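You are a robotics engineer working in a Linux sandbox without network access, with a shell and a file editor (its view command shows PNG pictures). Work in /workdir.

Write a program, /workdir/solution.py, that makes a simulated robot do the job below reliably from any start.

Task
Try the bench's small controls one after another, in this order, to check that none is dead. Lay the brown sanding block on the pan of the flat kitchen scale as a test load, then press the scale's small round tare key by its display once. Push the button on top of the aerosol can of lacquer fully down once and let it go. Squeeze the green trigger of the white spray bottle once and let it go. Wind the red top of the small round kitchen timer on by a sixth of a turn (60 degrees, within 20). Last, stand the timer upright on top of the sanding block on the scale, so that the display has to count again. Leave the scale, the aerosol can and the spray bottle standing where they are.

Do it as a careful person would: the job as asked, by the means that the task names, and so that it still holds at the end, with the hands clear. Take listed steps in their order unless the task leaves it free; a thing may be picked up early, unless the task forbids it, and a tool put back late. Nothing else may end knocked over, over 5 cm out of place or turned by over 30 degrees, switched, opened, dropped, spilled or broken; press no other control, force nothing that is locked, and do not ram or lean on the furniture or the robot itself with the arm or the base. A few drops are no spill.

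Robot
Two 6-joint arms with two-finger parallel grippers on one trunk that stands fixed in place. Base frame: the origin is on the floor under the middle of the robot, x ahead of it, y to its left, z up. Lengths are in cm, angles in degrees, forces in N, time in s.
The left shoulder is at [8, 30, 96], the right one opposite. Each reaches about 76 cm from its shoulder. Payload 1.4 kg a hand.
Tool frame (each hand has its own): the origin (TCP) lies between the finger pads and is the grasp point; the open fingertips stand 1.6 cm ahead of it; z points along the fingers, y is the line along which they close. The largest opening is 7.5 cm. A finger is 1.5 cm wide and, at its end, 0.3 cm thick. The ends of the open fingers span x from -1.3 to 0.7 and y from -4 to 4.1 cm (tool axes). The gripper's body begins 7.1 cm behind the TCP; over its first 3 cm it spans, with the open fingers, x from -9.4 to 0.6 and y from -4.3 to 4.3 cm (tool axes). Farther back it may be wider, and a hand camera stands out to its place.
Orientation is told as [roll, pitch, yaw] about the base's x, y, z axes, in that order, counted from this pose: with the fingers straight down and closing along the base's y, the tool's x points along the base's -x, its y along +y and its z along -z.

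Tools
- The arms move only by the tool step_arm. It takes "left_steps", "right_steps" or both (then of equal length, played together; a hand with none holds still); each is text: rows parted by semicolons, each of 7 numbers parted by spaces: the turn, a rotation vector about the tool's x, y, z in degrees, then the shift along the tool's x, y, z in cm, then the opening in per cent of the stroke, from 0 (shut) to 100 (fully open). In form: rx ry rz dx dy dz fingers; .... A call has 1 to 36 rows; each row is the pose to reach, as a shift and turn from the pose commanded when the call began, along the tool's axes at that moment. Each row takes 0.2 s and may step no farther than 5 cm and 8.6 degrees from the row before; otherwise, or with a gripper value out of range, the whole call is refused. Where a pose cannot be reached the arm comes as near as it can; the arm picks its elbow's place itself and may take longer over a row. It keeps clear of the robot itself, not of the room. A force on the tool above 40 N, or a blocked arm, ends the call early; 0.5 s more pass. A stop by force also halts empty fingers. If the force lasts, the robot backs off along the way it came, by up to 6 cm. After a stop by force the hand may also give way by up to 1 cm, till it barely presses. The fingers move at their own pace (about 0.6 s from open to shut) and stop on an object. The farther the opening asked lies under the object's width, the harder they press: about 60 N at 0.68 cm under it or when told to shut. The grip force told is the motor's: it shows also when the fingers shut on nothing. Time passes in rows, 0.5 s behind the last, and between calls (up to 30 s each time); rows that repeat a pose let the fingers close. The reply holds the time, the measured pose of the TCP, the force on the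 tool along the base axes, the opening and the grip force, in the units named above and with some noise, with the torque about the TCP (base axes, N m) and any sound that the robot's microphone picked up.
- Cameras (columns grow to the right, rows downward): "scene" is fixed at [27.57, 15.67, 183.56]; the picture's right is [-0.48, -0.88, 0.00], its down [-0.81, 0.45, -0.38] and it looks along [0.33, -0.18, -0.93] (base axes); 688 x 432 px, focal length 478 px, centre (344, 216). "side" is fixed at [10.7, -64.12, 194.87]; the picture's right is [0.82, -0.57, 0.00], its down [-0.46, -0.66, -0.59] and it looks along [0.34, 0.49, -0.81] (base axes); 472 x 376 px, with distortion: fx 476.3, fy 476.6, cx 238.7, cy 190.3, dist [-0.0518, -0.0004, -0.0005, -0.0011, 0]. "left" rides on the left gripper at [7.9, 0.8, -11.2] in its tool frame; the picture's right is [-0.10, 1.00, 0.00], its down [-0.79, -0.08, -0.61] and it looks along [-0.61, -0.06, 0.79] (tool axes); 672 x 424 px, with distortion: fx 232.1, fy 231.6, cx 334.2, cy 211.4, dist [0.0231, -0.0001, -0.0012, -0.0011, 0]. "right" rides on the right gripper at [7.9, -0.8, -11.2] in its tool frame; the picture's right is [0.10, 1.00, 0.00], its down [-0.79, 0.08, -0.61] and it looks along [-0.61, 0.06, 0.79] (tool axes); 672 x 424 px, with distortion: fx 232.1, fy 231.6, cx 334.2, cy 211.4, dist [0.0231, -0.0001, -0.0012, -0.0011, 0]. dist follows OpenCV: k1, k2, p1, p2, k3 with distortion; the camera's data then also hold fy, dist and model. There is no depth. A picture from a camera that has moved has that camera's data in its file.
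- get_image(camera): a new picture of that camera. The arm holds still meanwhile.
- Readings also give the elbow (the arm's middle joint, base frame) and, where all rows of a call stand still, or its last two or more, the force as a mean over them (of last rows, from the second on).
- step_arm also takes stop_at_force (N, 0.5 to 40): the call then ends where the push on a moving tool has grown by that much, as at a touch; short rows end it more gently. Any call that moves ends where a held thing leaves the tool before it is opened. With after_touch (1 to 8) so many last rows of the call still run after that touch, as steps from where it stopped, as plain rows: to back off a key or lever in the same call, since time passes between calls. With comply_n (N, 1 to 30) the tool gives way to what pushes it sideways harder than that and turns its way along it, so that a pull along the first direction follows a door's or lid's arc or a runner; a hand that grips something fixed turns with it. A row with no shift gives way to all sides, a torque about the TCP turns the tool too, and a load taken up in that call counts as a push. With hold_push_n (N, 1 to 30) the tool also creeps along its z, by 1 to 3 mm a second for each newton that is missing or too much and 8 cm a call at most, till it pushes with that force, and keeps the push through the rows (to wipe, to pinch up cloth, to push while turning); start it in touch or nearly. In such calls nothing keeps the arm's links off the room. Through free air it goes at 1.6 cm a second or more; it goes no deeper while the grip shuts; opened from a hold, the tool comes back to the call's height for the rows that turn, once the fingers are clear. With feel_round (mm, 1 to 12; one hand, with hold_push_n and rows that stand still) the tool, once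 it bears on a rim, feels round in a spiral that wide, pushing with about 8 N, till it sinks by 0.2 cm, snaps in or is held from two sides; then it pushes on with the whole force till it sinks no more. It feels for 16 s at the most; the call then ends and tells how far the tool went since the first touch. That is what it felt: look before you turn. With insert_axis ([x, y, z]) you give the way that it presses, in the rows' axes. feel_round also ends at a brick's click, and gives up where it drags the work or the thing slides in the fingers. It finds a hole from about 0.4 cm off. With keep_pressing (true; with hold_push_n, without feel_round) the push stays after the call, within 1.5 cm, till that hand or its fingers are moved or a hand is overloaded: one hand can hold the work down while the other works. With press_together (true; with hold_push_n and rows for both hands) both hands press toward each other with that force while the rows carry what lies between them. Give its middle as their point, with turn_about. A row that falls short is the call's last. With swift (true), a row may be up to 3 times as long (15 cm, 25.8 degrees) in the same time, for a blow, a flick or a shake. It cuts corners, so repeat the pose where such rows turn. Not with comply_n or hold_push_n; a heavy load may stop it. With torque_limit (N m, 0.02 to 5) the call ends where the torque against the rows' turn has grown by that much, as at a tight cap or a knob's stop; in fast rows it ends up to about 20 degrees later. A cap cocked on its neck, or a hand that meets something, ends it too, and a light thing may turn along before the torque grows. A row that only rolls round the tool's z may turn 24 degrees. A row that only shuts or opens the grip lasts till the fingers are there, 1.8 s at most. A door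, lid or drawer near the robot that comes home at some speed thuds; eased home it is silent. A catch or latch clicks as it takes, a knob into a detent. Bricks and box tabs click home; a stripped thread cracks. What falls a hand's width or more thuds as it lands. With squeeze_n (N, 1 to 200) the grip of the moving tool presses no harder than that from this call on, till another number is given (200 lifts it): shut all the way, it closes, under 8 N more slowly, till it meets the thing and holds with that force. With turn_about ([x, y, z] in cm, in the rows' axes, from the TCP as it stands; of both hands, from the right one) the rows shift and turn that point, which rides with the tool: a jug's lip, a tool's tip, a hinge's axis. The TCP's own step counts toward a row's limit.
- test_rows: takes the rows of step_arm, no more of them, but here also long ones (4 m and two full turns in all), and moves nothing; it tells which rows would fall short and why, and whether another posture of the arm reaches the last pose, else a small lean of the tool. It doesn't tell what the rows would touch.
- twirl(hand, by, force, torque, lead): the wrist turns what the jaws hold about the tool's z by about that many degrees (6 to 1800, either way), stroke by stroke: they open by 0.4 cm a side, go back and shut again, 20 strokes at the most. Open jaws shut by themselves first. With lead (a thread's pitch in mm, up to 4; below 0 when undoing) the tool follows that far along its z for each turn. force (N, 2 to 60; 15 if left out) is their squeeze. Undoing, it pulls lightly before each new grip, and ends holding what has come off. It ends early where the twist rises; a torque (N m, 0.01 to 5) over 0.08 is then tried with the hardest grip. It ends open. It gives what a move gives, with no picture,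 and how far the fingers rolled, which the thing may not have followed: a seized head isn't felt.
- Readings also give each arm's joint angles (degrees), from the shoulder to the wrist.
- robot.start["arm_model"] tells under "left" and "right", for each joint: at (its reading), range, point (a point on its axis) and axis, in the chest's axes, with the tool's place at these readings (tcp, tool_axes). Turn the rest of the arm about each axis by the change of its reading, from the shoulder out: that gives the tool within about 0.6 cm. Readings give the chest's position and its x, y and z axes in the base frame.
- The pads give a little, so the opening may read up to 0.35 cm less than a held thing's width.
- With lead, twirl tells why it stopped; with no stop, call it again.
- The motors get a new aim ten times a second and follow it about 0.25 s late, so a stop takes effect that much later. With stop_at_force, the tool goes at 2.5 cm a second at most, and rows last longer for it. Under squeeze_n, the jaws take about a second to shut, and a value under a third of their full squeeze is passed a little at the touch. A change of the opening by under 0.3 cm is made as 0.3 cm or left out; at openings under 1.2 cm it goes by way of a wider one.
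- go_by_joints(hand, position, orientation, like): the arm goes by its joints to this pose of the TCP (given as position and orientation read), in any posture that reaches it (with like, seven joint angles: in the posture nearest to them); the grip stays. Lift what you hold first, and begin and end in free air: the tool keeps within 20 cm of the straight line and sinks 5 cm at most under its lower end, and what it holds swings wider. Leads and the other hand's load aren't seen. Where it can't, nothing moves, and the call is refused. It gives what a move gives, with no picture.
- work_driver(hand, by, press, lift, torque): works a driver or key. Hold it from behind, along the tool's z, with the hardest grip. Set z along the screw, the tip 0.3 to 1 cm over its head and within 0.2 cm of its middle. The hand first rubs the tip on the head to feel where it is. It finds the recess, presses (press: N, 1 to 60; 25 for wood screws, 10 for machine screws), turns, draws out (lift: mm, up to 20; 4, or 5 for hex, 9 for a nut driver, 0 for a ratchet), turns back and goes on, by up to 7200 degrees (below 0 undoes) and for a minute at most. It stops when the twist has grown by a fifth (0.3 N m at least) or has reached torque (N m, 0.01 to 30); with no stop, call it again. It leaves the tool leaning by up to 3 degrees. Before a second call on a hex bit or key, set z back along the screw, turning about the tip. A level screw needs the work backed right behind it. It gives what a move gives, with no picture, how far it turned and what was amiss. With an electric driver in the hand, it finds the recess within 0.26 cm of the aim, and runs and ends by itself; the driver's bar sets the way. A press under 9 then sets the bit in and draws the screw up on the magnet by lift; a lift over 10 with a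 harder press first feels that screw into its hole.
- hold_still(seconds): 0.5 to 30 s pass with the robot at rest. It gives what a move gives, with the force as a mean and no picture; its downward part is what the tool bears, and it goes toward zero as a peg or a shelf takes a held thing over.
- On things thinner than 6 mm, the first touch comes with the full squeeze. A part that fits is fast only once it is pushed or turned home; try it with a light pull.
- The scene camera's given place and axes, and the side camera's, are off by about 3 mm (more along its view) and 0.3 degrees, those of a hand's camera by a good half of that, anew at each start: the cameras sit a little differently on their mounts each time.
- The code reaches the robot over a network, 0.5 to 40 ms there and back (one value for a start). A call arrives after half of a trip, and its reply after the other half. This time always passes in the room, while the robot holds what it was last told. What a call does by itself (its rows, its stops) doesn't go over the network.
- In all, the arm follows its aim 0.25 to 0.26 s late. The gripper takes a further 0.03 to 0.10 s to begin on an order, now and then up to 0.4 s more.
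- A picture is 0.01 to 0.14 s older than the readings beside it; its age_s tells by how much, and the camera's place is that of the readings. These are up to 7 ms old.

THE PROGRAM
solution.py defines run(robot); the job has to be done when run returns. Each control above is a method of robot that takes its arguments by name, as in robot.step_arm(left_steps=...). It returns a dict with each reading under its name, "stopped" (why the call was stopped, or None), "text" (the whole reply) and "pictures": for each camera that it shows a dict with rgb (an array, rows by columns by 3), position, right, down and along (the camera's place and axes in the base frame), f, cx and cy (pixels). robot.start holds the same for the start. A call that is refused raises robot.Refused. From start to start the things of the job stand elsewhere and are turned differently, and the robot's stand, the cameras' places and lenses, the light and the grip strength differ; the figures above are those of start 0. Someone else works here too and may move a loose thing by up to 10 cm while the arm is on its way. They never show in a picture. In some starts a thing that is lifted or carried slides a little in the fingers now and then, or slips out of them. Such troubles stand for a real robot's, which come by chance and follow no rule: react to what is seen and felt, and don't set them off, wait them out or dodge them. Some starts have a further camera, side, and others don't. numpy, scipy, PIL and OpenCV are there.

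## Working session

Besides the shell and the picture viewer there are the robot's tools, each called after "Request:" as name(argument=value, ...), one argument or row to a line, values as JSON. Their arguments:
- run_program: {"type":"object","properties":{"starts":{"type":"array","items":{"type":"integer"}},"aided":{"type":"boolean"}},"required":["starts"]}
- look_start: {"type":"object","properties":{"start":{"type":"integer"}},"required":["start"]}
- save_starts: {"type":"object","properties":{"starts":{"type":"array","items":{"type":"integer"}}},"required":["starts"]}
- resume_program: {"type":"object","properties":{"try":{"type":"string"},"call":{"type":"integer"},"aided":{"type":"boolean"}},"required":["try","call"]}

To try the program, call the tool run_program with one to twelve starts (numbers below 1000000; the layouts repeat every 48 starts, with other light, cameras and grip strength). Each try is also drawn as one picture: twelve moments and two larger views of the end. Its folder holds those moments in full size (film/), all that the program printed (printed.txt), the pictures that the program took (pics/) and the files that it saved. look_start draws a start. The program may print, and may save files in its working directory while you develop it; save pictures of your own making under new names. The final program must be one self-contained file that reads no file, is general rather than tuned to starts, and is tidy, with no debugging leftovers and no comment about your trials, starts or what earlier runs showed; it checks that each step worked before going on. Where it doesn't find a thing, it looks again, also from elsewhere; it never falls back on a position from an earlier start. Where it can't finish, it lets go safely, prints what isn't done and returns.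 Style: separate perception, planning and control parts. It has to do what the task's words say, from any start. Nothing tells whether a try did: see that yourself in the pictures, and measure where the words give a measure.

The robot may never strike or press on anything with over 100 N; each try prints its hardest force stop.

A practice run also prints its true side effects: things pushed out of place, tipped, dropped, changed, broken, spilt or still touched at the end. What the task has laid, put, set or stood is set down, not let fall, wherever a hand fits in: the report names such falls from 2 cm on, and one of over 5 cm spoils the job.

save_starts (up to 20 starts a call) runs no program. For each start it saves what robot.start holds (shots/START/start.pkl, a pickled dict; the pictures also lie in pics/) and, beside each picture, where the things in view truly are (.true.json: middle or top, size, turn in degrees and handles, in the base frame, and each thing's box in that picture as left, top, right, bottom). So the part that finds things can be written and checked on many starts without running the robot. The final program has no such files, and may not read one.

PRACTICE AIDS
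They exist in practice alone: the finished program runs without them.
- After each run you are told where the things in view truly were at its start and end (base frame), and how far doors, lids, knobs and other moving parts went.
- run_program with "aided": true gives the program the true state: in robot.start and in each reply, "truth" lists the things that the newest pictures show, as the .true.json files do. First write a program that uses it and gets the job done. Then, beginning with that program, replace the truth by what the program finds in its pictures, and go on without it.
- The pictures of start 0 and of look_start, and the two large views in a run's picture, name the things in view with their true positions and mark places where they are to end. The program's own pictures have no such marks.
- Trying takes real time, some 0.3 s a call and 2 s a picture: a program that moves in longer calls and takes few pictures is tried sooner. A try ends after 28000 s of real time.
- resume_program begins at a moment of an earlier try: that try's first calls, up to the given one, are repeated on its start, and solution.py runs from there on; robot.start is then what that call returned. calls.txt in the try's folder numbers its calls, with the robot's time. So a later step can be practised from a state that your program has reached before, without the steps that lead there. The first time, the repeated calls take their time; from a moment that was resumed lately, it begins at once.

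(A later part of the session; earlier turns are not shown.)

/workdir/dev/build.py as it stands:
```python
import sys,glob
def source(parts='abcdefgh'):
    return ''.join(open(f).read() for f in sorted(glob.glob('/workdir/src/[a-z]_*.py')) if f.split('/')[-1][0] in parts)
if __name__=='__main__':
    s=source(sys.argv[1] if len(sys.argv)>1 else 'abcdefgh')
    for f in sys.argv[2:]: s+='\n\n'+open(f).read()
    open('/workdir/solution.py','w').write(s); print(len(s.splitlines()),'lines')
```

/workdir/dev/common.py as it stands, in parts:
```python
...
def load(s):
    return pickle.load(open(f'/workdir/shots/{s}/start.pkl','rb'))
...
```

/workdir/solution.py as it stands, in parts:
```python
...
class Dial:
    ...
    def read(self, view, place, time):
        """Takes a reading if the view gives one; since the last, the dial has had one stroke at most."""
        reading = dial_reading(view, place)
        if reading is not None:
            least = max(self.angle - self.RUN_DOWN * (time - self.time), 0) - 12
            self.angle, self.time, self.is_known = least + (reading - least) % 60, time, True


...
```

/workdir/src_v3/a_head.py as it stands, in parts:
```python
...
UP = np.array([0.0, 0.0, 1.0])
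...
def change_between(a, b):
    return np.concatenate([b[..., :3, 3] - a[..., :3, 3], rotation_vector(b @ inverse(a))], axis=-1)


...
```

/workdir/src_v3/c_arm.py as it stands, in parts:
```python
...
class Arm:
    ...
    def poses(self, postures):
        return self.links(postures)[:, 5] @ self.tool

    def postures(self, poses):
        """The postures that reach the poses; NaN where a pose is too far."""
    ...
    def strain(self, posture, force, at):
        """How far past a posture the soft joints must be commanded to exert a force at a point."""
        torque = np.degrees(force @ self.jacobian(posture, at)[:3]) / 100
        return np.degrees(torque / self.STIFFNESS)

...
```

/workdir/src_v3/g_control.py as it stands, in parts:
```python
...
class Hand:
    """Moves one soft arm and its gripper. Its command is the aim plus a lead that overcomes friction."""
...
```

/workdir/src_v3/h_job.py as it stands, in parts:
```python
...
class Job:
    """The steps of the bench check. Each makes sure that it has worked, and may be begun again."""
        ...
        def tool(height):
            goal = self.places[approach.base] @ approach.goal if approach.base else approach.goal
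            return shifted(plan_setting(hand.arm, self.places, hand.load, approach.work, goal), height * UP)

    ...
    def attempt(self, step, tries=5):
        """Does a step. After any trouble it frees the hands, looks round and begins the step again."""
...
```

```bash
cd /workdir; grep -H "PEAK\|STOP" runs/0*/out.txt | cut -c1-260 | head -40; for r in 026_start11 027_start24 028_start24 029_start24; do echo $r; ls runs/$r; cat runs/$r/printed.txt | head -20 | cut -c1-200; done
```

```text
runs/016_start0/out.txt:108.8 #58 STOP stopped in row 13 (right hand): the arm was blocked (hand on something outside); the commanded pose is now the measured one
runs/017_start0/out.txt: 44.1 #26 STOP stopped in row 2 (right hand): the arm was blocked (hand on something outside); the commanded pose is now the measured one
runs/018_start0/out.txt: 56.4 #35 STOP stopped in row 15 (right hand): the arm was blocked (hand on something outside); the commanded pose is now the measured one
runs/018_start0/out.txt: 86.3 #50 STOP stopped in row 25 (right hand): the arm was blocked (hand on something outside); the commanded pose is now the measured one
runs/018_start0/out.txt:109.9 #66 STOP stopped in row 10 (right hand): the arm was blocked (hand on something outside); the commanded pose is now the measured one
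runs/019_start0/out.txt: 57.6 #37 STOP stopped in row 4 (right hand): the arm was blocked (hand on something outside); the commanded pose is now the measured one
runs/019_start0/out.txt: 83.6 #54 STOP stopped in row 4 (right hand): the arm was blocked (hand on something outside); the commanded pose is now the measured one
runs/019_start0/out.txt:106.9 #70 STOP stopped in row 8 (right hand): the arm was blocked (hand on something outside); the commanded pose is now the measured one
runs/019_start13/out.txt: 48.1 #29 STOP stopped in row 4 (right hand): the arm was blocked (hand on something outside); the commanded pose is now the measured one
runs/019_start13/out.txt:111.8 #70 STOP stopped in row 8 (right hand): the arm was blocked (hand on something outside); the commanded pose is now the measured one
runs/022_start1/out.txt:212.9 #101 STOP stopped in row 4 (left hand): the arm was blocked; the commanded pose is now the measured one
runs/022_start7/out.txt:282.8 #145 STOP stopped in row 4 (left hand): the arm was blocked; the commanded pose is now the measured one
runs/024_start3/out.txt: 37.9 #23 STOP stopped in row 5 (left hand): the held thing left the tool; the commanded pose is now the measured one
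runs/025_start10/out.txt: 92.4 #44 STOP stopped in row 16 (right hand): the arm was blocked (hand on something outside); the commanded pose is now the measured one
runs/025_start10/out.txt: 93.2 #45 PEAK [0.0, 0.1, -0.3] -0.0 [ 0.08 -0.07  0.25  0.17 -0.21 -0.1 ]
runs/025_start11/out.txt:151.3 #73 STOP stopped in row 16 (right hand): the arm was blocked (hand on something outside); the commanded pose is now the measured one
runs/025_start11/out.txt:152.0 #74 PEAK [2.1, 0.0, -0.1] -0.0 [ 0.06 -0.01  0.25  0.05 -0.19 -0.1 ]
runs/025_start15/out.txt:116.7 #64 STOP stopped in row 17 (left hand): the arm was blocked (hand on something outside); the commanded pose is now the measured one
runs/025_start15/out.txt:117.5 #65 PEAK [4.2, -3.7, 0.8] -0.0 [ 0.1  -0.07 -0.14  0.08 -0.06 -0.  ]
runs/025_start16/out.txt: 94.6 #45 STOP stopped in row 16 (right hand): the arm was blocked (hand on something outside); the commanded pose is now the measured one
runs/025_start16/out.txt: 95.3 #46 PEAK [-0.5, 0.3, -0.4] -0.0 [ 0.02  0.    0.13  0.03 -0.1   0.  ]
runs/025_start17/out.txt: 98.2 #45 STOP stopped in row 16 (right hand): the arm was blocked (hand on something outside); the commanded pose is now the measured one
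runs/025_start17/out.txt: 98.9 #46 PEAK [-4.9, -1.8, 0.1] -0.0 [-0.02  0.12  0.15  0.03 -0.09  0.1 ]
runs/025_start18/out.txt: 89.6 #45 STOP stopped in row 16 (right hand): the arm was blocked (hand on something outside); the commanded pose is now the measured one
runs/025_start18/out.txt: 90.3 #46 PEAK [0.2, 0.1, 0.2] -0.0 [ 0.01  0.    0.14  0.04 -0.09  0.  ]
runs/025_start19/out.txt: 86.7 #41 STOP stopped in row 17 (right hand): the arm was blocked (hand on something outside); the commanded pose is now the measured one
runs/025_start19/out.txt: 87.5 #42 PEAK [4.0, 1.5, 1.4] -0.0 [ 0.09 -0.1   0.29  0.07 -0.19 -0.2 ]
runs/025_start21/out.txt: 42.2 #25 STOP stopped in row 6 (right hand): the held thing left the tool; the commanded pose is now the measured one
runs/025_start21/out.txt:187.7 #88 STOP stopped in row 17 (left hand): the arm was blocked (hand on something outside); the commanded pose is now the measured one
runs/025_start21/out.txt:188.5 #89 PEAK [4.7, -3.9, 0.7] -0.0 [ 0.2   0.02 -0.11 -0.08  0.06  0.2 ]
runs/025_start22/out.txt: 83.8 #41 STOP stopped in row 16 (right hand): the arm was blocked (hand on something outside); the commanded pose is now the measured one
runs/025_start22/out.txt: 84.5 #42 PEAK [1.2, -0.5, -1.0] -0.0 [ 0.02  0.02  0.15 -0.06 -0.06  0.1 ]
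runs/025_start23/out.txt: 93.9 #45 STOP stopped in row 16 (right hand): the arm was blocked (hand on something outside); the commanded pose is now the measured one
runs/025_start23/out.txt: 94.7 #46 PEAK [4.3, 0.8, 0.9] -0.0 [-0.02 -0.03 -0.07 -0.09  0.28 -0.1 ]
runs/025_start6/out.txt:102.3 #49 STOP stopped in row 17 (right hand): the arm was blocked (hand on something outside); the commanded pose is now the measured one
runs/025_start6/out.txt:103.1 #50 PEAK [1.9, 1.0, 3.3] -0.0 [ 0.04  0.08  0.28  0.01 -0.35  0.  ]
runs/025_start6/out.txt:232.0 #108 STOP stopped in row 10 (left hand): the held thing left the tool; the commanded pose is now the measured one
runs/025_start9/out.txt: 96.4 #48 STOP stopped in row 16 (right hand): the arm was blocked (hand on something outside); the commanded pose is now the measured one
runs/025_start9/out.txt: 97.1 #49 PEAK [6.1, 1.7, 0.3] -0.0 [-0.04  0.08  0.04 -0.1   0.28  0.  ]
runs/026_start24/out.txt:123.1 #60 STOP stopped in row 4 (right hand): the held thing left the tool; the commanded pose is now the measured one
026_start11
calls.txt
film
film.png
log.pkl
out.txt
pics
printed.txt
solution.py
states.pkl
All steps are done. The dial was read at 66 degrees.
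027_start24
calls.txt
film
film.png
pics
printed.txt
solution.py
0 [53.93, -27.47, 99.82] [140.3, -84.1, -141.3] [-3.0, 0.5, 0.9] [55.0, -26.3, 93.5] 90.0 0 None
1 [53.98, -27.49, 99.65] [137.3, -84.6, -138.2] [-2.3, 0.0, 0.2] [55.0, -26.3, 93.5] 90.0 0 None
2 [54.02, -27.51, 99.52] [133.2, -85.0, -134.2] [0.5, 1.0, -3.1] [55.0, -26.3, 93.5] 90.0 0 None
3 [54.02, -27.51, 99.81] [132.9, -85.0, -133.9] [-0.9, 0.7, -3.4] [55.0, -26.3, 93.5] 90.0 0 None
4 [53.93, -27.53, 100.17] [133.7, -85.0, -134.7] [-0.2, 1.0, -2.8] [55.0, -26.3, 93.5] 90.0 0 None
5 [53.92, -27.54, 100.42] [133.2, -85.0, -134.2] [-0.6, 0.9, -2.6] [55.0, -26.3, 93.5] 90.0 0 None
6 [53.94, -27.68, 100.67] [133.1, -85.1, -134.0] [0.5, 0.9, -3.1] [55.0, -26.3, 93.5] 90.0 0 None
7 [53.82, -27.67, 100.88] [130.9, -85.3, -131.8] [0.1, 1.2, -3.1] [55.0, -26.3, 93.5] 90.0 0 None
8 [53.76, -27.72, 100.94] [127.6, -85.5, -128.5] [-1.1, 0.4, -3.9] [55.0, -26.3, 93.5] 90.0 0 None
9 [53.71, -27.71, 101.01] [123.0, -85.8, -124.0] [-0.6, 0.4, -3.8] [55.0, -26.3, 93.5] 90.0 0 None
10 [53.69, -27.71, 101.03] [118.1, -86.1, -119.0] [-1.2, 0.3, -4.2] [55.0, -26.3, 93.5] 90.0 0 None
028_start24
calls.txt
film
film.png
pics
printed.txt
solution.py
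time_s: 107.6
left_position: [31.82, 36.29, 108.64]
left_orientation: [2.6, -45.4, -24.1]
left_ft_force: [0.7, -0.2, 0.3]
left_ft_torque: [-0.01, 0.02, 0.01]
left_opening: 7.49
left_grip_force: 0.0
left_joint angles: [-27.6, -22.0, 0.0, 104.6, 63.2, 58.0, -40.5]
left_elbow: [-1.01, 26.31, 120.51]
right_position: [70.24, -18.43, 100.8]
right_orientation: [65.9, -85.1, -80.5]
right_ft_force: [-7.7, -2.2, 0.8]
right_ft_torque: [0.01, -0.37, 0.01]
right_opening: 0.0
right_grip_force: 21.1
right_joint angles: [17.7, 42.4, 0.0, 83.3, -33.4, 122.1, 5.7]
right_elbow: [24.89, -24.02, 115.5]
right joints allow a turn about the tool's z of: [110.0, -120.0]
chest position: [0.03, -0.02, 95.99]
chest axe
029_start24
calls.txt
film
film.png
pics
printed.txt
solution.py
stopped in row 12 (right hand): the force on the tool changed by as much as was asked; the commanded pose now lies on the row's line, as far along as the tool got : [[1.0, 0.0, -0.0001], [0.0, 1.0, 0.
heard: click
stopped in row 12 (right hand): the force on the tool changed by as much as was asked; the commanded pose now lies on the row's line, as far along as the tool got
[('lacquer spray button', 0.0, [70.0, -18.0, 99.2]), ('lacquer spray can', None, [70.0, -18.0, 89.0])]
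```

```bash
cd /workdir; cat > dev/can2.py <<'E'
_bd=Hand.bear_down
def _bd2(s,tool,pushes,at=None):
    if max(pushes)<15: return _bd(s,tool,pushes,at)
    k=max(i for i,p in enumerate(pushes) if p==max(pushes))+1
    q=s.arm.postures(tool)[0]
    X=max(f for f in np.arange(2,19.1,.25) if np.linalg.norm(s.arm.poses(q+s.arm.strain(q,-UP*f,at))[0,:3,3]-tool[:3,3])<8.3)
    try: _bd(s,tool,list(pushes[:k])+[(19+X)/2,X,X],at)
    finally: print('PEAK',s.name,X,s.readings[s.name+'_ft_force'],_TRUTH['lacquer spray button']['now'],change_between(s.arm.poses(s.command+s.arm.offsets)[0],s.pose))
    _bd(s,tool,[X/2,2,2,2],at)
Hand.bear_down=_bd2
def _run(robot):
    job=Job(robot); job.attempt(job.find_things); job.attempt(job.push_can)
E
python3 dev/build.py abcdefgh dev/wrap.py dev/can2.py
```

```text
1816 lines
```

Request:
run_program(
  starts=[60,61,63,65],
  aided=true,
)

```text
start 60: the program ran to its end; ended at 57 s after 28 calls; force stops 0; side effects: none; picture: runs/035_start60/film.png
truly, at the start (base frame, cm): sanding block middle [48.0, 19.0, 81.5], turned -90.0 degrees; kitchen scale pan top [56.8, 5.0, 81.8], turned -90.0 degrees; kitchen scale tare button middle [46.4, -0.5, 81.9], slid to -0.0 (shut 0.0, open 0.2); lacquer spray button middle [65.0, -13.0, 99.2], slid to -0.0 (shut 0.0, open 0.3); spray bottle trigger middle [50.0, -24.9, 102.5], turned to -0.0 degrees (shut 0.0, open 20.0); dial middle [62.5, 28.3, 84.8], turned to 0.0 degrees (shut 0.0, open 355.0); kitchen timer middle [62.5, 28.3, 81.7], turned 61.0 degrees; rubber stamp middle [48.0, 30.0, 83.9], turned -90.0 degrees; spray bottle middle [50.0, -21.3, 93.5], turned 90.0 degrees; kitchen scale middle [55.0, 5.0, 80.9], turned -90.0 degrees; right table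 drawer middle [61.1, 4.5, 70.1], slid to 0.0 (shut 0.0, open 32.0); middle table drawer middle [61.1, 55.0, 70.1], slid to 0.0 (shut 0.0, open 32.0); lacquer spray can middle [65.0, -13.0, 89.0], turned -90.0 degrees
truly, at the end (base frame, cm): sanding block middle [48.0, 19.0, 81.5], turned -90.0 degrees; kitchen scale pan top [56.8, 5.0, 81.8], turned -90.0 degrees; kitchen scale tare button middle [46.4, -0.5, 81.9], slid to -0.0 (shut 0.0, open 0.2); lacquer spray button middle [65.0, -13.0, 99.2], slid to -0.0 (shut 0.0, open 0.3); spray bottle trigger middle [50.0, -24.9, 102.5], turned to -0.0 degrees (shut 0.0, open 20.0); dial middle [62.5, 28.3, 84.8], turned to 0.0 degrees (shut 0.0, open 355.0); kitchen timer middle [62.5, 28.3, 81.7], turned 61.0 degrees; lacquer spray can middle [65.0, -13.0, 89.0], turned -90.0 degrees; spray bottle middle [50.0, -21.3, 93.5], turned 90.0 degrees; kitchen scale middle [55.0, 5.0, 80.9], turned -90.0 degrees; right table drawer middle [61.1, 4.5, 70.1], slid to 0.0 (shut 0.0, open 32.0); black plaque middle [100.0, -9.9, 82.7], turned -92.0 degrees
truly, parts that move: kitchen scale tare button slides from 0 (shut) to 2 (open) mm: -0 at the start, -0 to -0 on the way, -0 at the end; lacquer spray button slides from 0 (shut) to 3 (open) mm: -0 at the start, -0 to 0.4 on the way, -0 at the end; spray bottle trigger turns from 0 (shut) to 20 (open) degrees: -0 at the start, -0 to -0 on the way, -0 at the end; dial turns from 0 (shut) to 355 (open) degrees: 0 at the start, 0 to 0 on the way, 0 at the end; right table drawer slides from 0 (shut) to 320 (open) mm: 0 at the start, 0 to 0 on the way, 0 at the end; middle table drawer slides from 0 (shut) to 320 (open) mm: 0 at the start, 0 to 0 on the way, 0 at the end
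PEAK left 5.5 [-2.4, 2.0, 4.2] 0.04 [  1.11  -1.14   8.36  -7.71 -10.6   -0.27]

start 61: the program ran to its end; ended at 52 s after 25 calls; force stops 0; side effects: none; picture: runs/035_start61/film.png
truly, at the start (base frame, cm): sanding block middle [45.8, 10.2, 81.5], turned -172.0 degrees; kitchen scale pan top [51.8, -5.0, 81.8], turned -90.0 degrees; kitchen scale tare button middle [41.4, -10.5, 81.9], slid to -0.0 (shut 0.0, open 0.2); lacquer spray button middle [60.0, -23.0, 99.2], slid to -0.0 (shut 0.0, open 0.3); spray bottle trigger middle [45.0, -34.9, 102.5], turned to -0.0 degrees (shut 0.0, open 20.0); dial middle [58.4, 26.0, 84.8], turned to 0.0 degrees (shut 0.0, open 355.0); kitchen timer middle [58.4, 26.0, 81.7], turned -75.0 degrees; rubber stamp middle [43.0, 20.0, 83.9], turned -90.0 degrees; spray bottle middle [45.0, -31.3, 93.5], turned 90.0 degrees; middle table drawer middle [56.1, 45.0, 70.1], slid to 0.0 (shut 0.0, open 32.0); kitchen scale middle [50.0, -5.0, 80.9], turned -90.0 degrees; lacquer spray can middle [60.0, -23.0, 89.0], turned -90.0 degrees; right table drawer middle [56.1, -5.5, 70.1], slid to 0.0 (shut 0.0, open 32.0); paint can key middle [65.0, 54.8, 80.3], turned -78.0 degrees
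truly, at the end (base frame, cm): sanding block middle [45.8, 10.2, 81.5], turned -172.0 degrees; kitchen scale pan top [51.8, -5.0, 81.8], turned -90.0 degrees; kitchen scale tare button middle [41.4, -10.5, 81.9], slid to -0.0 (shut 0.0, open 0.2); lacquer spray button middle [60.0, -23.0, 99.2], slid to -0.0 (shut 0.0, open 0.3); spray bottle trigger middle [45.0, -34.9, 102.5], turned to -0.0 degrees (shut 0.0, open 20.0); dial middle [58.4, 26.0, 84.8], turned to 0.0 degrees (shut 0.0, open 355.0); kitchen timer middle [58.4, 26.0, 81.7], turned -75.0 degrees; lacquer spray can middle [60.0, -23.0, 89.0], turned -90.0 degrees; spray bottle middle [45.0, -31.3, 93.5], turned 90.0 degrees; kitchen scale middle [50.0, -5.0, 80.9], turned -90.0 degrees; rubber stamp middle [43.0, 20.0, 83.9], turned -90.0 degrees; right table drawer middle [56.1, -5.5, 70.1], slid to 0.0 (shut 0.0, open 32.0); black plaque middle [95.0, -19.9, 82.7], turned -92.0 degrees
truly, parts that move: kitchen scale tare button slides from 0 (shut) to 2 (open) mm: -0 at the start, -0 to -0 on the way, -0 at the end; lacquer spray button slides from 0 (shut) to 3 (open) mm: -0 at the start, -0 to 1.4 on the way, -0 at the end; spray bottle trigger turns from 0 (shut) to 20 (open) degrees: -0 at the start, -0 to -0 on the way, -0 at the end; dial turns from 0 (shut) to 355 (open) degrees: 0 at the start, 0 to 0 on the way, 0 at the end; middle table drawer slides from 0 (shut) to 320 (open) mm: 0 at the start, 0 to 0 on the way, 0 at the end; right table drawer slides from 0 (shut) to 320 (open) mm: 0 at the start, 0 to 0 on the way, 0 at the end
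PEAK right 8.25 [-1.2, 0.4, 7.2] 0.14 [  2.43   0.89   7.83   4.58 -14.66   0.36]

start 63: the program ran to its end; ended at 58 s after 28 calls; force stops 0; side effects: none; picture: runs/035_start63/film.png
truly, at the start (base frame, cm): sanding block middle [46.2, 20.0, 81.5], turned 176.0 degrees; kitchen scale pan top [51.8, 5.0, 81.8], turned -90.0 degrees; kitchen scale tare button middle [41.4, -0.5, 81.9], slid to -0.0 (shut 0.0, open 0.2); lacquer spray button middle [60.0, -13.0, 99.2], slid to -0.0 (shut 0.0, open 0.3); spray bottle trigger middle [45.0, -24.9, 102.5], turned to -0.0 degrees (shut 0.0, open 20.0); dial middle [60.7, 27.2, 84.8], turned to 0.0 degrees (shut 0.0, open 355.0); kitchen timer middle [60.7, 27.2, 81.7], turned 56.0 degrees; rubber stamp middle [43.0, 30.0, 83.9], turned -90.0 degrees; spray bottle middle [45.0, -21.3, 93.5], turned 90.0 degrees; lacquer spray can middle [60.0, -13.0, 89.0], turned -90.0 degrees; kitchen scale middle [50.0, 5.0, 80.9], turned -90.0 degrees; right table drawer middle [56.1, 4.5, 70.1], slid to 0.0 (shut 0.0, open 32.0); middle table drawer middle [56.1, 55.0, 70.1], slid to 0.0 (shut 0.0, open 32.0)
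truly, at the end (base frame, cm): sanding block middle [46.2, 20.0, 81.5], turned 176.0 degrees; kitchen scale pan top [51.8, 5.0, 81.8], turned -90.0 degrees; kitchen scale tare button middle [41.4, -0.5, 81.9], slid to -0.0 (shut 0.0, open 0.2); lacquer spray button middle [60.0, -13.0, 99.2], slid to -0.0 (shut 0.0, open 0.3); spray bottle trigger middle [45.0, -24.9, 102.5], turned to -0.0 degrees (shut 0.0, open 20.0); dial middle [60.7, 27.2, 84.8], turned to 0.0 degrees (shut 0.0, open 355.0); kitchen timer middle [60.7, 27.2, 81.7], turned 56.0 degrees; lacquer spray can middle [60.0, -13.0, 89.0], turned -90.0 degrees; spray bottle middle [45.0, -21.3, 93.5], turned 90.0 degrees; kitchen scale middle [50.0, 5.0, 80.9], turned -90.0 degrees; right table drawer middle [56.1, 4.5, 70.1], slid to 0.0 (shut 0.0, open 32.0); black plaque middle [95.0, -9.9, 82.7], turned -92.0 degrees
truly, parts that move: kitchen scale tare button slides from 0 (shut) to 2 (open) mm: -0 at the start, -0 to -0 on the way, -0 at the end; lacquer spray button slides from 0 (shut) to 3 (open) mm: -0 at the start, -0 to 0.3 on the way, -0 at the end; spray bottle trigger turns from 0 (shut) to 20 (open) degrees: -0 at the start, -0 to -0 on the way, -0 at the end; dial turns from 0 (shut) to 355 (open) degrees: 0 at the start, 0 to 0 on the way, 0 at the end; right table drawer slides from 0 (shut) to 320 (open) mm: 0 at the start, 0 to 0 on the way, 0 at the end; middle table drawer slides from 0 (shut) to 320 (open) mm: 0 at the start, 0 to 0 on the way, 0 at the end
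PEAK left 5.75 [-3.7, 2.8, 5.7] 0.03 [  1.43  -1.     8.26  -8.22 -10.31  -0.02]

start 65: the program ran to its end; ended at 62 s after 31 calls; force stops 0; side effects: none; picture: runs/035_start65/film.png
truly, at the start (base frame, cm): sanding block middle [50.9, 16.1, 81.5], turned -174.0 degrees; kitchen scale pan top [61.8, 0.0, 81.8], turned -90.0 degrees; kitchen scale tare button middle [51.4, -5.5, 81.9], slid to -0.0 (shut 0.0, open 0.2); lacquer spray button middle [70.0, -18.0, 99.2], slid to -0.0 (shut 0.0, open 0.3); spray bottle trigger middle [55.0, -29.9, 102.5], turned to -0.0 degrees (shut 0.0, open 20.0); dial middle [67.6, 30.1, 84.8], turned to 0.0 degrees (shut 0.0, open 355.0); kitchen timer middle [67.6, 30.1, 81.7], turned 8.0 degrees; rubber stamp middle [53.0, 25.0, 83.9], turned -90.0 degrees; spray bottle middle [55.0, -26.3, 93.5], turned 90.0 degrees; kitchen scale middle [60.0, 0.0, 80.9], turned -90.0 degrees; middle table drawer middle [66.1, 50.0, 70.1], slid to 0.0 (shut 0.0, open 32.0); lacquer spray can middle [70.0, -18.0, 89.0], turned -90.0 degrees
truly, at the end (base frame, cm): sanding block middle [50.9, 16.1, 81.5], turned -174.0 degrees; kitchen scale pan top [61.8, 0.0, 81.8], turned -90.0 degrees; kitchen scale tare button middle [51.4, -5.5, 81.9], slid to -0.0 (shut 0.0, open 0.2); lacquer spray button middle [70.0, -18.0, 99.2], slid to -0.0 (shut 0.0, open 0.3); spray bottle trigger middle [55.0, -29.9, 102.5], turned to -0.0 degrees (shut 0.0, open 20.0); dial middle [67.6, 30.1, 84.8], turned to 0.0 degrees (shut 0.0, open 355.0); kitchen timer middle [67.6, 30.1, 81.7], turned 8.0 degrees; spray bottle middle [55.0, -26.3, 93.5], turned 90.0 degrees; rubber stamp middle [53.0, 25.0, 83.9], turned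 -90.0 degrees
truly, parts that move: kitchen scale tare button slides from 0 (shut) to 2 (open) mm: -0 at the start, -0 to -0 on the way, -0 at the end; lacquer spray button slides from 0 (shut) to 3 (open) mm: -0 at the start, -0 to -0 on the way, -0 at the end; spray bottle trigger turns from 0 (shut) to 20 (open) degrees: -0 at the start, -0 to -0 on the way, -0 at the end; dial turns from 0 (shut) to 355 (open) degrees: 0 at the start, 0 to 0 on the way, 0 at the end; middle table drawer slides from 0 (shut) to 320 (open) mm: 0 at the start, 0 to 0 on the way, 0 at the end; right table drawer slides from 0 (shut) to 320 (open) mm: 0 at the start, 0 to 0 on the way, 0 at the end
PEAK right 7.25 [3.0, 1.7, -1.5] -0.0 [-0.05  0.1   0.   -0.07  0.19  0.1 ]
```

```bash
cd /workdir; tail -25 runs/029_start24/solution.py | cut -c1-220; cat runs/029_start24/printed.txt | cut -c1-400; cat > dev/t41.py <<'E'
import pickle,numpy as np
L=pickle.load(open('/workdir/runs/013_start13/log.pkl','rb'))
for i,(n,k,o) in enumerate(L[:26]):
    if i<8 or not o: continue
    t=[t['now'] for t in o.get('truth',[]) if t['name']=='lacquer spray button']
    print(i,n,{a:(b if len(str(b))<30 else '%d rows, last %s'%(b.count(';')+1,b.split(';')[-1])) for a,b in k.items()},t,o.get('right_ft_force'),o.get('right_position'),o.get('right_orientation'),o.get('stopped'))
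E
python3 dev/t41.py | cut -c1-330
```

```text
def run(robot):
    o=robot.step_arm(**{'right_steps': '0.188 -0.156 0.084 0.466 -0.127 -0.063 0.000;0.425 0.200 -0.153 1.034 -0.268 -0.143 0.000;0.626 0.173 -0.151 1.245 -0.327 -0.146 0.000;0.946 3.448 -2.221 3.689 -0.686 -0.360 0.000;
    print(o["stopped"],o["text"][700:])
    print([(t["name"],t.get("now"),t["centre"]) for t in o["truth"] if "lacq" in t["name"]])
stopped in row 12 (right hand): the force on the tool changed by as much as was asked; the commanded pose now lies on the row's line, as far along as the tool got : [[1.0, 0.0, -0.0001], [0.0, 1.0, 0.0], [0.0001, 0.0, 1.0]]
heard: click
stopped in row 12 (right hand): the force on the tool changed by as much as was asked; the commanded pose now lies on the row's line, as far along as the tool got
[('lacquer spray button', 0.0, [70.0, -18.0, 99.2]), ('lacquer spray can', None, [70.0, -18.0, 89.0])]
8 step_arm {'right_steps': '2 rows, last 0.000 0.000 0.000 -0.028 0.024 -0.135 0.000'} [-0.0] [-1.2, -0.5, -0.8] [59.27, -23.03, 102.09] [-0.2, -38.4, -0.1] None
9 get_image {'camera': 'right'} [-0.0] None None None None
10 step_arm {'right_steps': '3 rows, last 0.210 2.633 -0.242 1.724 0.082 1.213 0.000'} [-0.0] [-2.9, 0.0, 2.3] [59.24, -23.01, 101.97] [0.0, -38.8, -0.1] None
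11 step_arm {'right_steps': '3 rows, last 0.210 2.634 -0.237 1.231 -0.060 0.614 0.000'} [0.02] [3.7, -0.3, 7.5] [59.24, -22.98, 101.92] [0.0, -38.8, -0.1] None
12 get_image {'camera': 'right'} [0.02] None None None None
13 step_arm {'right_steps': '3 rows, last 0.105 1.317 -0.117 0.603 -0.029 0.315 0.000'} [-0.0] [-4.0, -0.9, 3.6] [59.2, -22.98, 101.89] [0.0, -38.8, -0.1] None
14 step_arm {'right_steps': '3 rows, last 0.105 1.317 -0.115 0.598 -0.028 0.315 0.000'} [0.03] [-4.4, -0.2, 3.8] [59.2, -22.97, 101.78] [0.0, -38.5, 0.0] None
15 step_arm {'right_steps': '3 rows, last 0.105 1.317 -0.114 0.592 -0.028 0.315 0.000'} [0.17] [4.3, 1.0, 11.0] [59.21, -22.99, 101.67] [0.1, -38.6, -0.1] None
16 step_arm {'right_steps': '3 rows, last 0.105 1.317 -0.113 0.586 -0.027 0.316 0.000'} [0.17] [0.7, 0.2, 9.5] [59.19, -23.01, 101.63] [0.1, -38.6, -0.1] None
17 step_arm {'right_steps': '3 rows, last 0.105 1.318 -0.112 0.580 -0.027 0.316 0.000'} [0.16] [-4.0, -0.7, 7.9] [59.16, -23.0, 101.57] [0.2, -38.4, -0.1] None
18 step_arm {'right_steps': '3 rows, last 0.105 1.318 -0.111 0.574 -0.027 0.316 0.000'} [0.25] [3.1, 1.0, 11.5] [59.18, -22.95, 101.46] [0.1, -38.2, 0.0] None
19 step_arm {'right_steps': '3 rows, last 0.105 1.318 -0.110 0.570 -0.026 0.315 0.000'} [0.25] [-5.2, -0.2, 8.4] [59.08, -22.97, 101.37] [0.1, -37.7, 0.1] None
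20 step_arm {'right_steps': '3 rows, last 0.105 1.318 -0.108 0.562 -0.026 0.316 0.000'} [0.3] [2.5, 0.3, 13.9] [59.09, -22.97, 101.29] [0.1, -37.8, 0.0] None
21 get_image {'camera': 'right'} [0.3] None None None None
22 step_arm {'right_steps': '3 rows, last 0.105 1.319 -0.107 0.557 -0.025 0.315 0.000'} [0.3] [-2.2, 0.0, 11.0] [59.05, -22.99, 101.23] [0.1, -37.7, 0.0] None
23 step_arm {'right_steps': '3 rows, last 0.105 1.318 -0.106 0.552 -0.025 0.315 0.000'} [0.3] [0.5, 1.0, 15.0] [59.05, -22.94, 101.2] [0.1, -37.7, 0.1] None
24 step_arm {'right_steps': '3 rows, last 0.105 1.318 -0.105 0.546 -0.025 0.314 0.000'} [0.3] [1.2, 1.3, 15.3] [59.04, -22.97, 101.19] [0.1, -37.6, 0.2] None
25 step_arm {'right_steps': '3 rows, last 0.105 1.318 -0.103 0.540 -0.024 0.314 0.000'} [0.3] [-3.7, 0.4, 13.4] [59.02, -22.97, 101.14] [0.1, -37.6, 0.1] None
```

```bash
cd /workdir; grep -o "stop_at_force[^,)}]*" runs/029_start24/solution.py runs/028_start24/solution.py; python3 - <<'E'
import re
s=open('/workdir/runs/029_start24/solution.py').read()
print(s[:1500])
E
cat runs/028_start24/printed.txt | tail -12 | cut -c1-300
```

```text
runs/029_start24/solution.py:stop_at_force': 18.0
runs/028_start24/solution.py:stop_at_force': 18.0
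def run(robot):
    o=robot.step_arm(**{'right_steps': '0.188 -0.156 0.084 0.466 -0.127 -0.063 0.000;0.425 0.200 -0.153 1.034 -0.268 -0.143 0.000;0.626 0.173 -0.151 1.245 -0.327 -0.146 0.000;0.946 3.448 -2.221 3.689 -0.686 -0.360 0.000;1.265 6.722 -4.293 6.098 -1.107 -0.681 0.000;1.518 10.010 -6.360 8.361 -1.567 -1.096 0.000;1.771 13.301 -8.423 10.578 -2.082 -1.609 0.000;2.024 16.594 -10.482 12.740 -2.651 -2.217 0.000;2.277 19.889 -12.538 14.843 -3.272 -2.917 0.000;2.531 23.186 -14.591 16.880 -3.943 -3.706 0.000;2.785 26.485 -16.640 18.845 -4.659 -4.580 0.000;3.168 31.438 -19.706 21.646 -5.814 -6.042 0.000;3.168 31.438 -19.706 21.646 -5.814 -6.042 0.000;3.168 31.438 -19.706 21.646 -5.814 -6.042 0.000;3.168 31.438 -19.706 21.646 -5.814 -6.042 0.000;3.168 31.438 -19.706 21.646 -5.814 -6.042 0.000;2.849 27.310 -17.151 19.325 -4.845 -4.811 0.000;2.531 23.186 -14.591 16.880 -3.943 -3.706 0.000;2.214 19.065 -12.025 14.324 -3.112 -2.734 0.000;1.897 14.947 -9.453 11.666 -2.360 -1.902 0.000;1.581 10.833 -6.876 8.920 -1.690 -1.215 0.000;1.265 6.722 -4.293 6.098 -1.107 -0.681 0.000;1.012 3.436 -2.222 3.795 -0.707 -0.364 0.000;1.012 3.436 -2.222 3.795 -0.707 -0.364 0.000;1.012 3.436 -2.222 3.795 -0.707 -0.364 0.000', 'stop_at_force': 18.0})
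    print(o["stopped"],o["text"][700:])
    print([(t["name"],t.get("now"),t["centre"]) for t in o["truth"] if "lacq" in t["name"]])

right_position: [70.24, -18.43, 100.8]
right_orientation: [65.9, -85.1, -80.5]
right_ft_force: [-7.7, -2.2, 0.8]
right_ft_torque: [0.01, -0.37, 0.01]
right_opening: 0.0
right_grip_force: 21.1
right_joint angles: [17.7, 42.4, 0.0, 83.3, -33.4, 122.1, 5.7]
right_elbow: [24.89, -24.02, 115.5]
right joints allow a turn about the tool's z of: [110.0, -120.0]
chest position: [0.03, -0.02, 95.99]
chest axe
[('lacquer spray button', 0.0, [70.0, -18.0, 99.2]), ('lacquer spray can', None, [70.0, -18.0, 89.0])]
```

```bash
cd /workdir; awk -v a=51 -v b=92 '{n=substr($2,2)+0} n>=a&&n<=b' runs/034_start61/out.txt | cut -c1-200; echo; awk -v a=88 -v b=125 '{n=substr($2,2)+0} n>=a&&n<=b' runs/034_start66/out.txt | cut -c1-200
```

```text
102.0 #51 HEARD click
102.0 #51 bear_down [-0.03 -0.05 -0.36  0.08 -0.16 -0.2 ] F [-3.0, 0.0, 1.8] T bl[52.1, -5.0, 83.3]|-170,0 ti[58.4, 26.0, 81.7]|-75,0 0.0 -0.0 -0.0 -0.0
105.4 #52 follow r 2 (55.6,-21.9,103.0 az-15 t86) lag [-0.1 -0.  -0.2 -0.2  0.1 -0. ]
105.4 #52 push_can ========== DONE
111.7 #53 follow r 3 (38.1,-32.6,99.9 az0 t85) lag [ 0.1 -0.  -0.4  0.4  0.6 -0.1]
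114.2 #54 set_fingers (7.5,) 7.50 T bl[52.1, -5.0, 83.3]|-170,0 ti[58.4, 26.0, 81.7]|-75,0 0.0 -0.0 -0.0 -0.0
114.2 #55 view right ca0.56 bo0.71 d=[-0.1  0.1 -0.2  0.1  0.2  0.4]
114.2 #55 look ok bo(45.3,-30.9,80.0|0)  T bl[52.1, -5.0, 83.3]|-170,0 ti[58.4, 26.0, 81.7]|-75,0 0.0 -0.0 -0.0 -0.0
115.9 #56 follow r 1 (38.4,-32.4,99.9 az0 t85) lag [ 0.1  0.  -0.2  0.1  0.3 -0.1]
115.9 #56 settle [ 0.08  0.03 -0.17  0.1   0.26 -0.12]
119.1 #57 follow r 1 (44.3,-32.5,99.9 az0 t85) lag [ 0.  -0.  -0.4 -0.   0.6 -0.1]
119.1 #57 settle [ 0.01 -0.04 -0.37 -0.02  0.58 -0.12]
119.1 #58 view right bo0.70 d=[-0.1 -0.1 -0.2 -0.5  0.3 -0. ]
119.1 #58 look ok bo(45.4,-30.8,80.0|0)  T bl[52.1, -5.0, 83.3]|-170,0 ti[58.4, 26.0, 81.7]|-75,0 0.0 -0.0 -0.0 -0.0
124.5 #62 settle [-0.12  0.   -0.49 -0.05  1.06 -0.1 ]
124.5 #63 view right bo0.69 d=[-0.1  0.  -0.1 -0.3  0.3  0.2]
124.5 #63 look ok bo(45.5,-30.7,80.0|-1)  T bl[52.1, -5.0, 83.3]|-170,0 ti[58.4, 26.0, 81.7]|-75,0 0.0 -0.0 -0.0 -0.0
129.9 #67 settle [-0.11 -0.21 -0.63 -0.02  1.44 -0.43]
129.9 #68 view right bo0.70 d=[-0.   0.1 -0.1 -0.1  0.1  0.3]
129.9 #68 look ok bo(45.7,-30.8,80.0|-2)  T bl[52.1, -5.0, 83.3]|-170,0 ti[58.4, 26.0, 81.7]|-75,0 0.0 -0.0 -0.0 -0.0
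133.4 #69 follow r 2 (38.6,-32.1,99.8 az0 t84) lag [ 0.1  0.   0.1 -0.2 -0.3 -0.1]
135.0 #70 follow r 1 (38.7,-32.1,99.9 az-2 t85) lag [-0.  -0.  -0.3 -0.   0.5  0.3]
135.0 #70 set_fingers (7.5,) 7.50 T bl[52.1, -5.0, 83.3]|-170,0 ti[58.4, 26.0, 81.7]|-75,0 0.0 -0.0 -0.0 -0.0
135.0 #71 view right ca0.50 bo0.73 d=[ 0.1 -0.1  0.4  0.5 -0.6 -0.3]
135.0 #71 look ok bo(45.5,-30.8,80.0|-3)  T bl[52.1, -5.0, 83.3]|-170,0 ti[58.4, 26.0, 81.7]|-75,0 0.0 -0.0 -0.0 -0.0
136.7 #72 follow r 1 (38.5,-31.9,99.9 az-3 t85) lag [-0.2  0.  -0.2  0.1  0.2  0.2]
138.1 #73 settle [-0.12 -0.07 -0.15 -0.18  0.12 -0.3 ]
141.2 #74 follow r 1 (44.5,-32.3,99.9 az-3 t85) lag [-0.1 -0.1 -0.4 -0.1  0.4 -0.1]
146.5 #78 settle [-0.11  0.07 -0.3   0.02  0.61  0.19]
146.5 #79 view right bo0.71 d=[-0.1 -0.  -0.3 -0.2  0.5 -0. ]
146.5 #79 look ok bo(45.6,-30.8,80.0|-3)  T bl[52.1, -5.0, 83.3]|-170,0 ti[58.4, 26.0, 81.7]|-75,0 0.0 -0.0 -0.0 -0.0
151.9 #83 settle [-0.16 -0.02 -0.67  0.03  1.64  0.06]
151.9 #84 view right bo0.73 d=[ 0.   0.   0.  -0.2 -0.   0.1]
151.9 #84 look ok bo(45.7,-31.0,80.0|-3)  T bl[52.1, -5.0, 83.3]|-170,0 ti[58.4, 26.0, 81.7]|-75,0 0.0 -0.0 -0.0 -0.0
157.3 #88 settle [-0.26  0.01 -0.61  0.    1.01  0.02]
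157.3 #89 view right bo0.73 d=[-0.  -0.  -0.  -0.2  0.1  0.1]
157.3 #89 look ok bo(45.8,-31.0,80.0|-3)  T bl[52.1, -5.0, 83.3]|-170,0 ti[58.4, 26.0, 81.7]|-75,0 0.0 -0.0 -0.0 -0.0
160.2 #90 HEARD click
160.2 #90 set_fingers (0,) 5.21 T bl[52.1, -5.0, 83.3]|-170,0 ti[58.4, 26.0, 81.7]|-75,0 0.0 -0.0 -0.0 20.0
162.3 #91 set_fingers (7.5,) 7.50 T bl[52.1, -5.0, 83.3]|-170,0 ti[58.4, 26.0, 81.7]|-75,0 0.0 -0.0 -0.0 -0.0
165.6 #92 follow r 2 (38.8,-32.1,99.9 az-2 t84) lag [-0.  -0.3  0.1  0.4 -0.4 -0.6]
165.6 #92 squeeze_trigger ========== DONE

182.3 #88 set_fingers (0,) 6.08 T bl[57.0, -0.4, 83.3]|-41,0 ti[61.7, 24.8, 81.7]|-72,0 32.5 -0.0 -0.0 -0.0
187.8 #89 twist (35.0, 12.0, 0.0) [-0.13  0.06 -0.34 -0.11  0.59  0.02] T bl[57.0, -0.4, 83.3]|-41,0 ti[61.8, 24.8, 81.7]|-73,0 66.3 -0.0 -0.0 -0.0
190.0 #90 set_fingers (7.5,) 7.47 T bl[57.0, -0.4, 83.3]|-41,0 ti[61.8, 24.8, 81.7]|-73,0 66.1 -0.0 -0.0 -0.0
190.0 #91 view left sc0.84 ti0.68 ca0.65 bl0.67 d=[ 0.2  0.1 -0.   0.2 -0.3  0.2]
190.0 #91 look ok ti(62.0,24.7,80.0|0)  T bl[57.0, -0.4, 83.3]|-41,0 ti[61.8, 24.8, 81.7]|-73,0 66.1 -0.0 -0.0 -0.0
190.0 #91 dial None bl[57.0, -0.4, 83.3]|-41,0 ti[61.8, 24.8, 81.7]|-73,0 66.1 -0.0 -0.0 -0.0
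190.0 #91 set_fingers (7.5,) 7.47 T bl[57.0, -0.4, 83.3]|-41,0 ti[61.8, 24.8, 81.7]|-73,0 66.1 -0.0 -0.0 -0.0
193.4 #92 follow l 2 (62.1,24.7,90.2 az-24 t37) lag [-0.1 -0.  -0.4  0.2  0.4  0.3]
196.9 #93 follow l 2 (62.0,24.7,90.3 az9 t38) lag [-0.1 -0.1  0.   0.1 -0.1  0. ]
196.9 #93 set_fingers (7.5,) 7.47 T bl[57.0, -0.4, 83.3]|-41,0 ti[61.8, 24.8, 81.7]|-73,0 65.4 -0.0 -0.0 -0.0
196.9 #94 view left ti0.79 d=[-0.   0.   0.1 -0.1  0.  -0. ]
196.9 #94 look ok ti(61.9,24.6,80.0|0)  T bl[57.0, -0.4, 83.3]|-41,0 ti[61.8, 24.8, 81.7]|-73,0 65.4 -0.0 -0.0 -0.0
198.6 #95 follow l 1 (61.9,24.6,90.3 az9 t38) lag [-0.1 -0.1 -0.3 -0.  -0.1  0. ]
198.6 #95 settle [-0.05 -0.09 -0.28 -0.03 -0.14  0.02]
201.5 #96 follow l 1 (61.9,24.6,85.8 az9 t30) lag [ 0.1 -0.1  0.2  0.1 -0.4  0.2]
201.5 #96 settle [ 0.08 -0.13  0.17  0.08 -0.42  0.18]
201.5 #97 view left ti0.77 d=[-0.  -0.1  0.   0.   0.  -0.1]
201.5 #97 look ok ti(62.0,24.8,80.0|0)  T bl[57.0, -0.4, 83.3]|-41,0 ti[61.8, 24.8, 81.7]|-73,0 64.9 -0.0 -0.0 -0.0
203.0 #98 settle [ 0.04 -0.03  0.15 -0.39  0.17  0.24]
203.0 #99 view left ti0.80 d=[-0.   0.  -0.  -0.1  0.1  0. ]
203.0 #99 look ok ti(62.0,24.9,80.0|0)  T bl[57.0, -0.4, 83.3]|-41,0 ti[61.8, 24.8, 81.7]|-73,0 64.8 -0.0 -0.0 -0.0
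203.0 #99 dial 4.0 bl[57.0, -0.4, 83.3]|-41,0 ti[61.8, 24.8, 81.7]|-73,0 64.8 -0.0 -0.0 -0.0
203.0 #99 set_fingers (7.5,) 7.47 T bl[57.0, -0.4, 83.3]|-41,0 ti[61.8, 24.8, 81.7]|-73,0 64.8 -0.0 -0.0 -0.0
206.2 #100 follow l 2 (62.0,24.9,90.2 az9 t38) lag [-0.1  0.1 -0.5  0.1  0.7  0. ]
206.2 #100 wind_timer ========== DONE
210.1 #101 follow l 2 (62.0,24.9,89.9 az-30 t46) lag [-0.2 -0.   0.1 -0.   0.1 -0.2]
210.1 #101 set_fingers (7.5,) 7.47 T bl[57.0, -0.4, 83.3]|-41,0 ti[61.8, 24.8, 81.7]|-73,0 64.1 -0.0 -0.0 -0.0
210.1 #102 view left sc0.82 ti0.67 ca0.64 bl0.71 d=[ 0.1 -0.1  0.1 -0.1 -0.3 -0.1]
210.1 #102 look ok ti(62.0,24.8,80.0|0)  T bl[57.0, -0.4, 83.3]|-41,0 ti[61.8, 24.8, 81.7]|-73,0 64.1 -0.0 -0.0 -0.0
211.9 #103 follow l 1 (62.0,24.8,89.9 az-30 t46) lag [-0.1 -0.1 -0.   0.1  0.1 -0.1]
211.9 #103 settle [-0.15 -0.09 -0.01  0.13  0.05 -0.06]
215.4 #104 follow l 1 (62.0,24.8,83.4 az-30 t35) lag [ 0.1 -0.1  0.2 -0.  -0.1 -0.1]
215.4 #104 settle [ 0.08 -0.08  0.24 -0.01 -0.09 -0.14]
215.4 #105 view left sc0.81 ti0.70 ca0.61 bl0.71 d=[ 0.1  0.2 -0.1  0.1 -0.1  0.3]
215.4 #105 look ok ti(62.0,24.6,80.0|0)  T bl[57.0, -0.4, 83.3]|-41,0 ti[61.8, 24.8, 81.7]|-73,0 63.5 -0.0 -0.0 -0.0
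218.1 #106 set_fingers (0,) 6.10 T bl[57.0, -0.4, 83.3]|-41,0 ti[61.8, 24.9, 81.7]|-73,0 63.3 -0.0 -0.0 -0.0
220.0 #107 follow l 1 (61.9,24.9,85.3 az-30 t35) lag [ 0.  -0.1 -0.4  0.2  0.3 -0.1]
220.0 #108 view left sc0.84 ca0.62 bl0.67 ti0.59 d=[-0.   0.1 -0.1  0.1  0.1 -0. ] load ti(61.9,24.7,81.3|0)
220.0 #108 look ok   T bl[57.0, -0.4, 83.3]|-41,0 ti[61.8, 24.9, 82.9]|-73,1 63.3 -0.0 -0.0 -0.0
226.7 #109 follow l 2 (57.0,-0.0,90.4 az-32 t35) lag [ 0.1 -0.1  0.3 -0.  -0.1  0.3]
228.0 #110 settle [ 0.11  0.04 -0.15  0.04  0.12  0.26]
228.0 #111 view left sc0.96 ca0.50 bo0.44 bl0.84 ti0.45 d=[-0.1  0.1 -0.2  0.6  0.1 -0.2] load ti(57.1,-0.1,86.4|-2)
228.0 #111 look ok bl(57.2,-0.3,81.8|138)  T bl[57.0, -0.4, 83.3]|-41,0 ti[56.9, 0.0, 87.7]|-77,1 55.7 -0.0 -0.0 -0.0
231.5 #112 follow l 2 (57.2,-0.2,88.0 az-31 t35) lag [ 0.4 -0.2  0.8 -0.4 -1.1 -0.3]
233.6 #113 set_fingers (7.5,) 7.50 T bl[57.0, -0.4, 83.3]|-41,0 ti[57.4, -0.4, 86.5]|-76,0 55.3 -0.0 -0.0 -0.0
237.3 #114 follow l 2 (57.2,-0.2,94.5 az-31 t46) lag [ 0.   0.1 -0.4  0.2  0.5  0.3]
237.3 #115 view left sc0.82 ca0.70 bo0.47 ti0.76 d=[-0.1 -0.   0.1  0.1 -0.  -0.1]
237.3 #115 look ok ti(57.7,-0.4,84.8|-1)  T bl[57.0, -0.4, 83.3]|-41,0 ti[57.4, -0.4, 86.5]|-76,0 54.9 -0.0 -0.0 -0.0
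243.8 #116 follow l 1 (32.0,36.0,108.0 az-22 t43) lag [-0.  -0.  -0.1 -0.1  0.3  0.1]
243.8 #117 view scene sc0.99 ca0.75 bo0.73 st0.86 bl0.95 ti0.74
243.8 #118 view side sc0.98 ca0.79 bo0.69 st0.98 bl1.00 ti0.81
243.8 #119 view left sc0.94 ca0.82 bo0.63 st0.69 bl0.84 ti0.86 d=[ 0.3 -0.   0.4 -0.5 -1.   0.2]
243.8 #120 view right sc0.86 ca0.64 bo0.88 st0.73 bl0.90 ti0.90 d=[ 0.1 -0.   0.3  0.4 -0.5 -0.6]
243.8 #120 search block bl(57.2,-0.3,81.8|138)
243.8 #120 search timer ti(57.6,-0.2,84.8|0)
243.8 #120 survey sc(55.1,0.1,80.0|0) ca(65.3,-18.0,80.0|-1) bo(50.3,-26.0,80.0|0) st(48.0,25.2,80.0|0) bl(57.2,-0.3,81.8|138) ti(57.6,-0.2,84.8|0)
243.8 #120 stand_timer ========== DONE
243.8 #120 cpu 30.238869454
```

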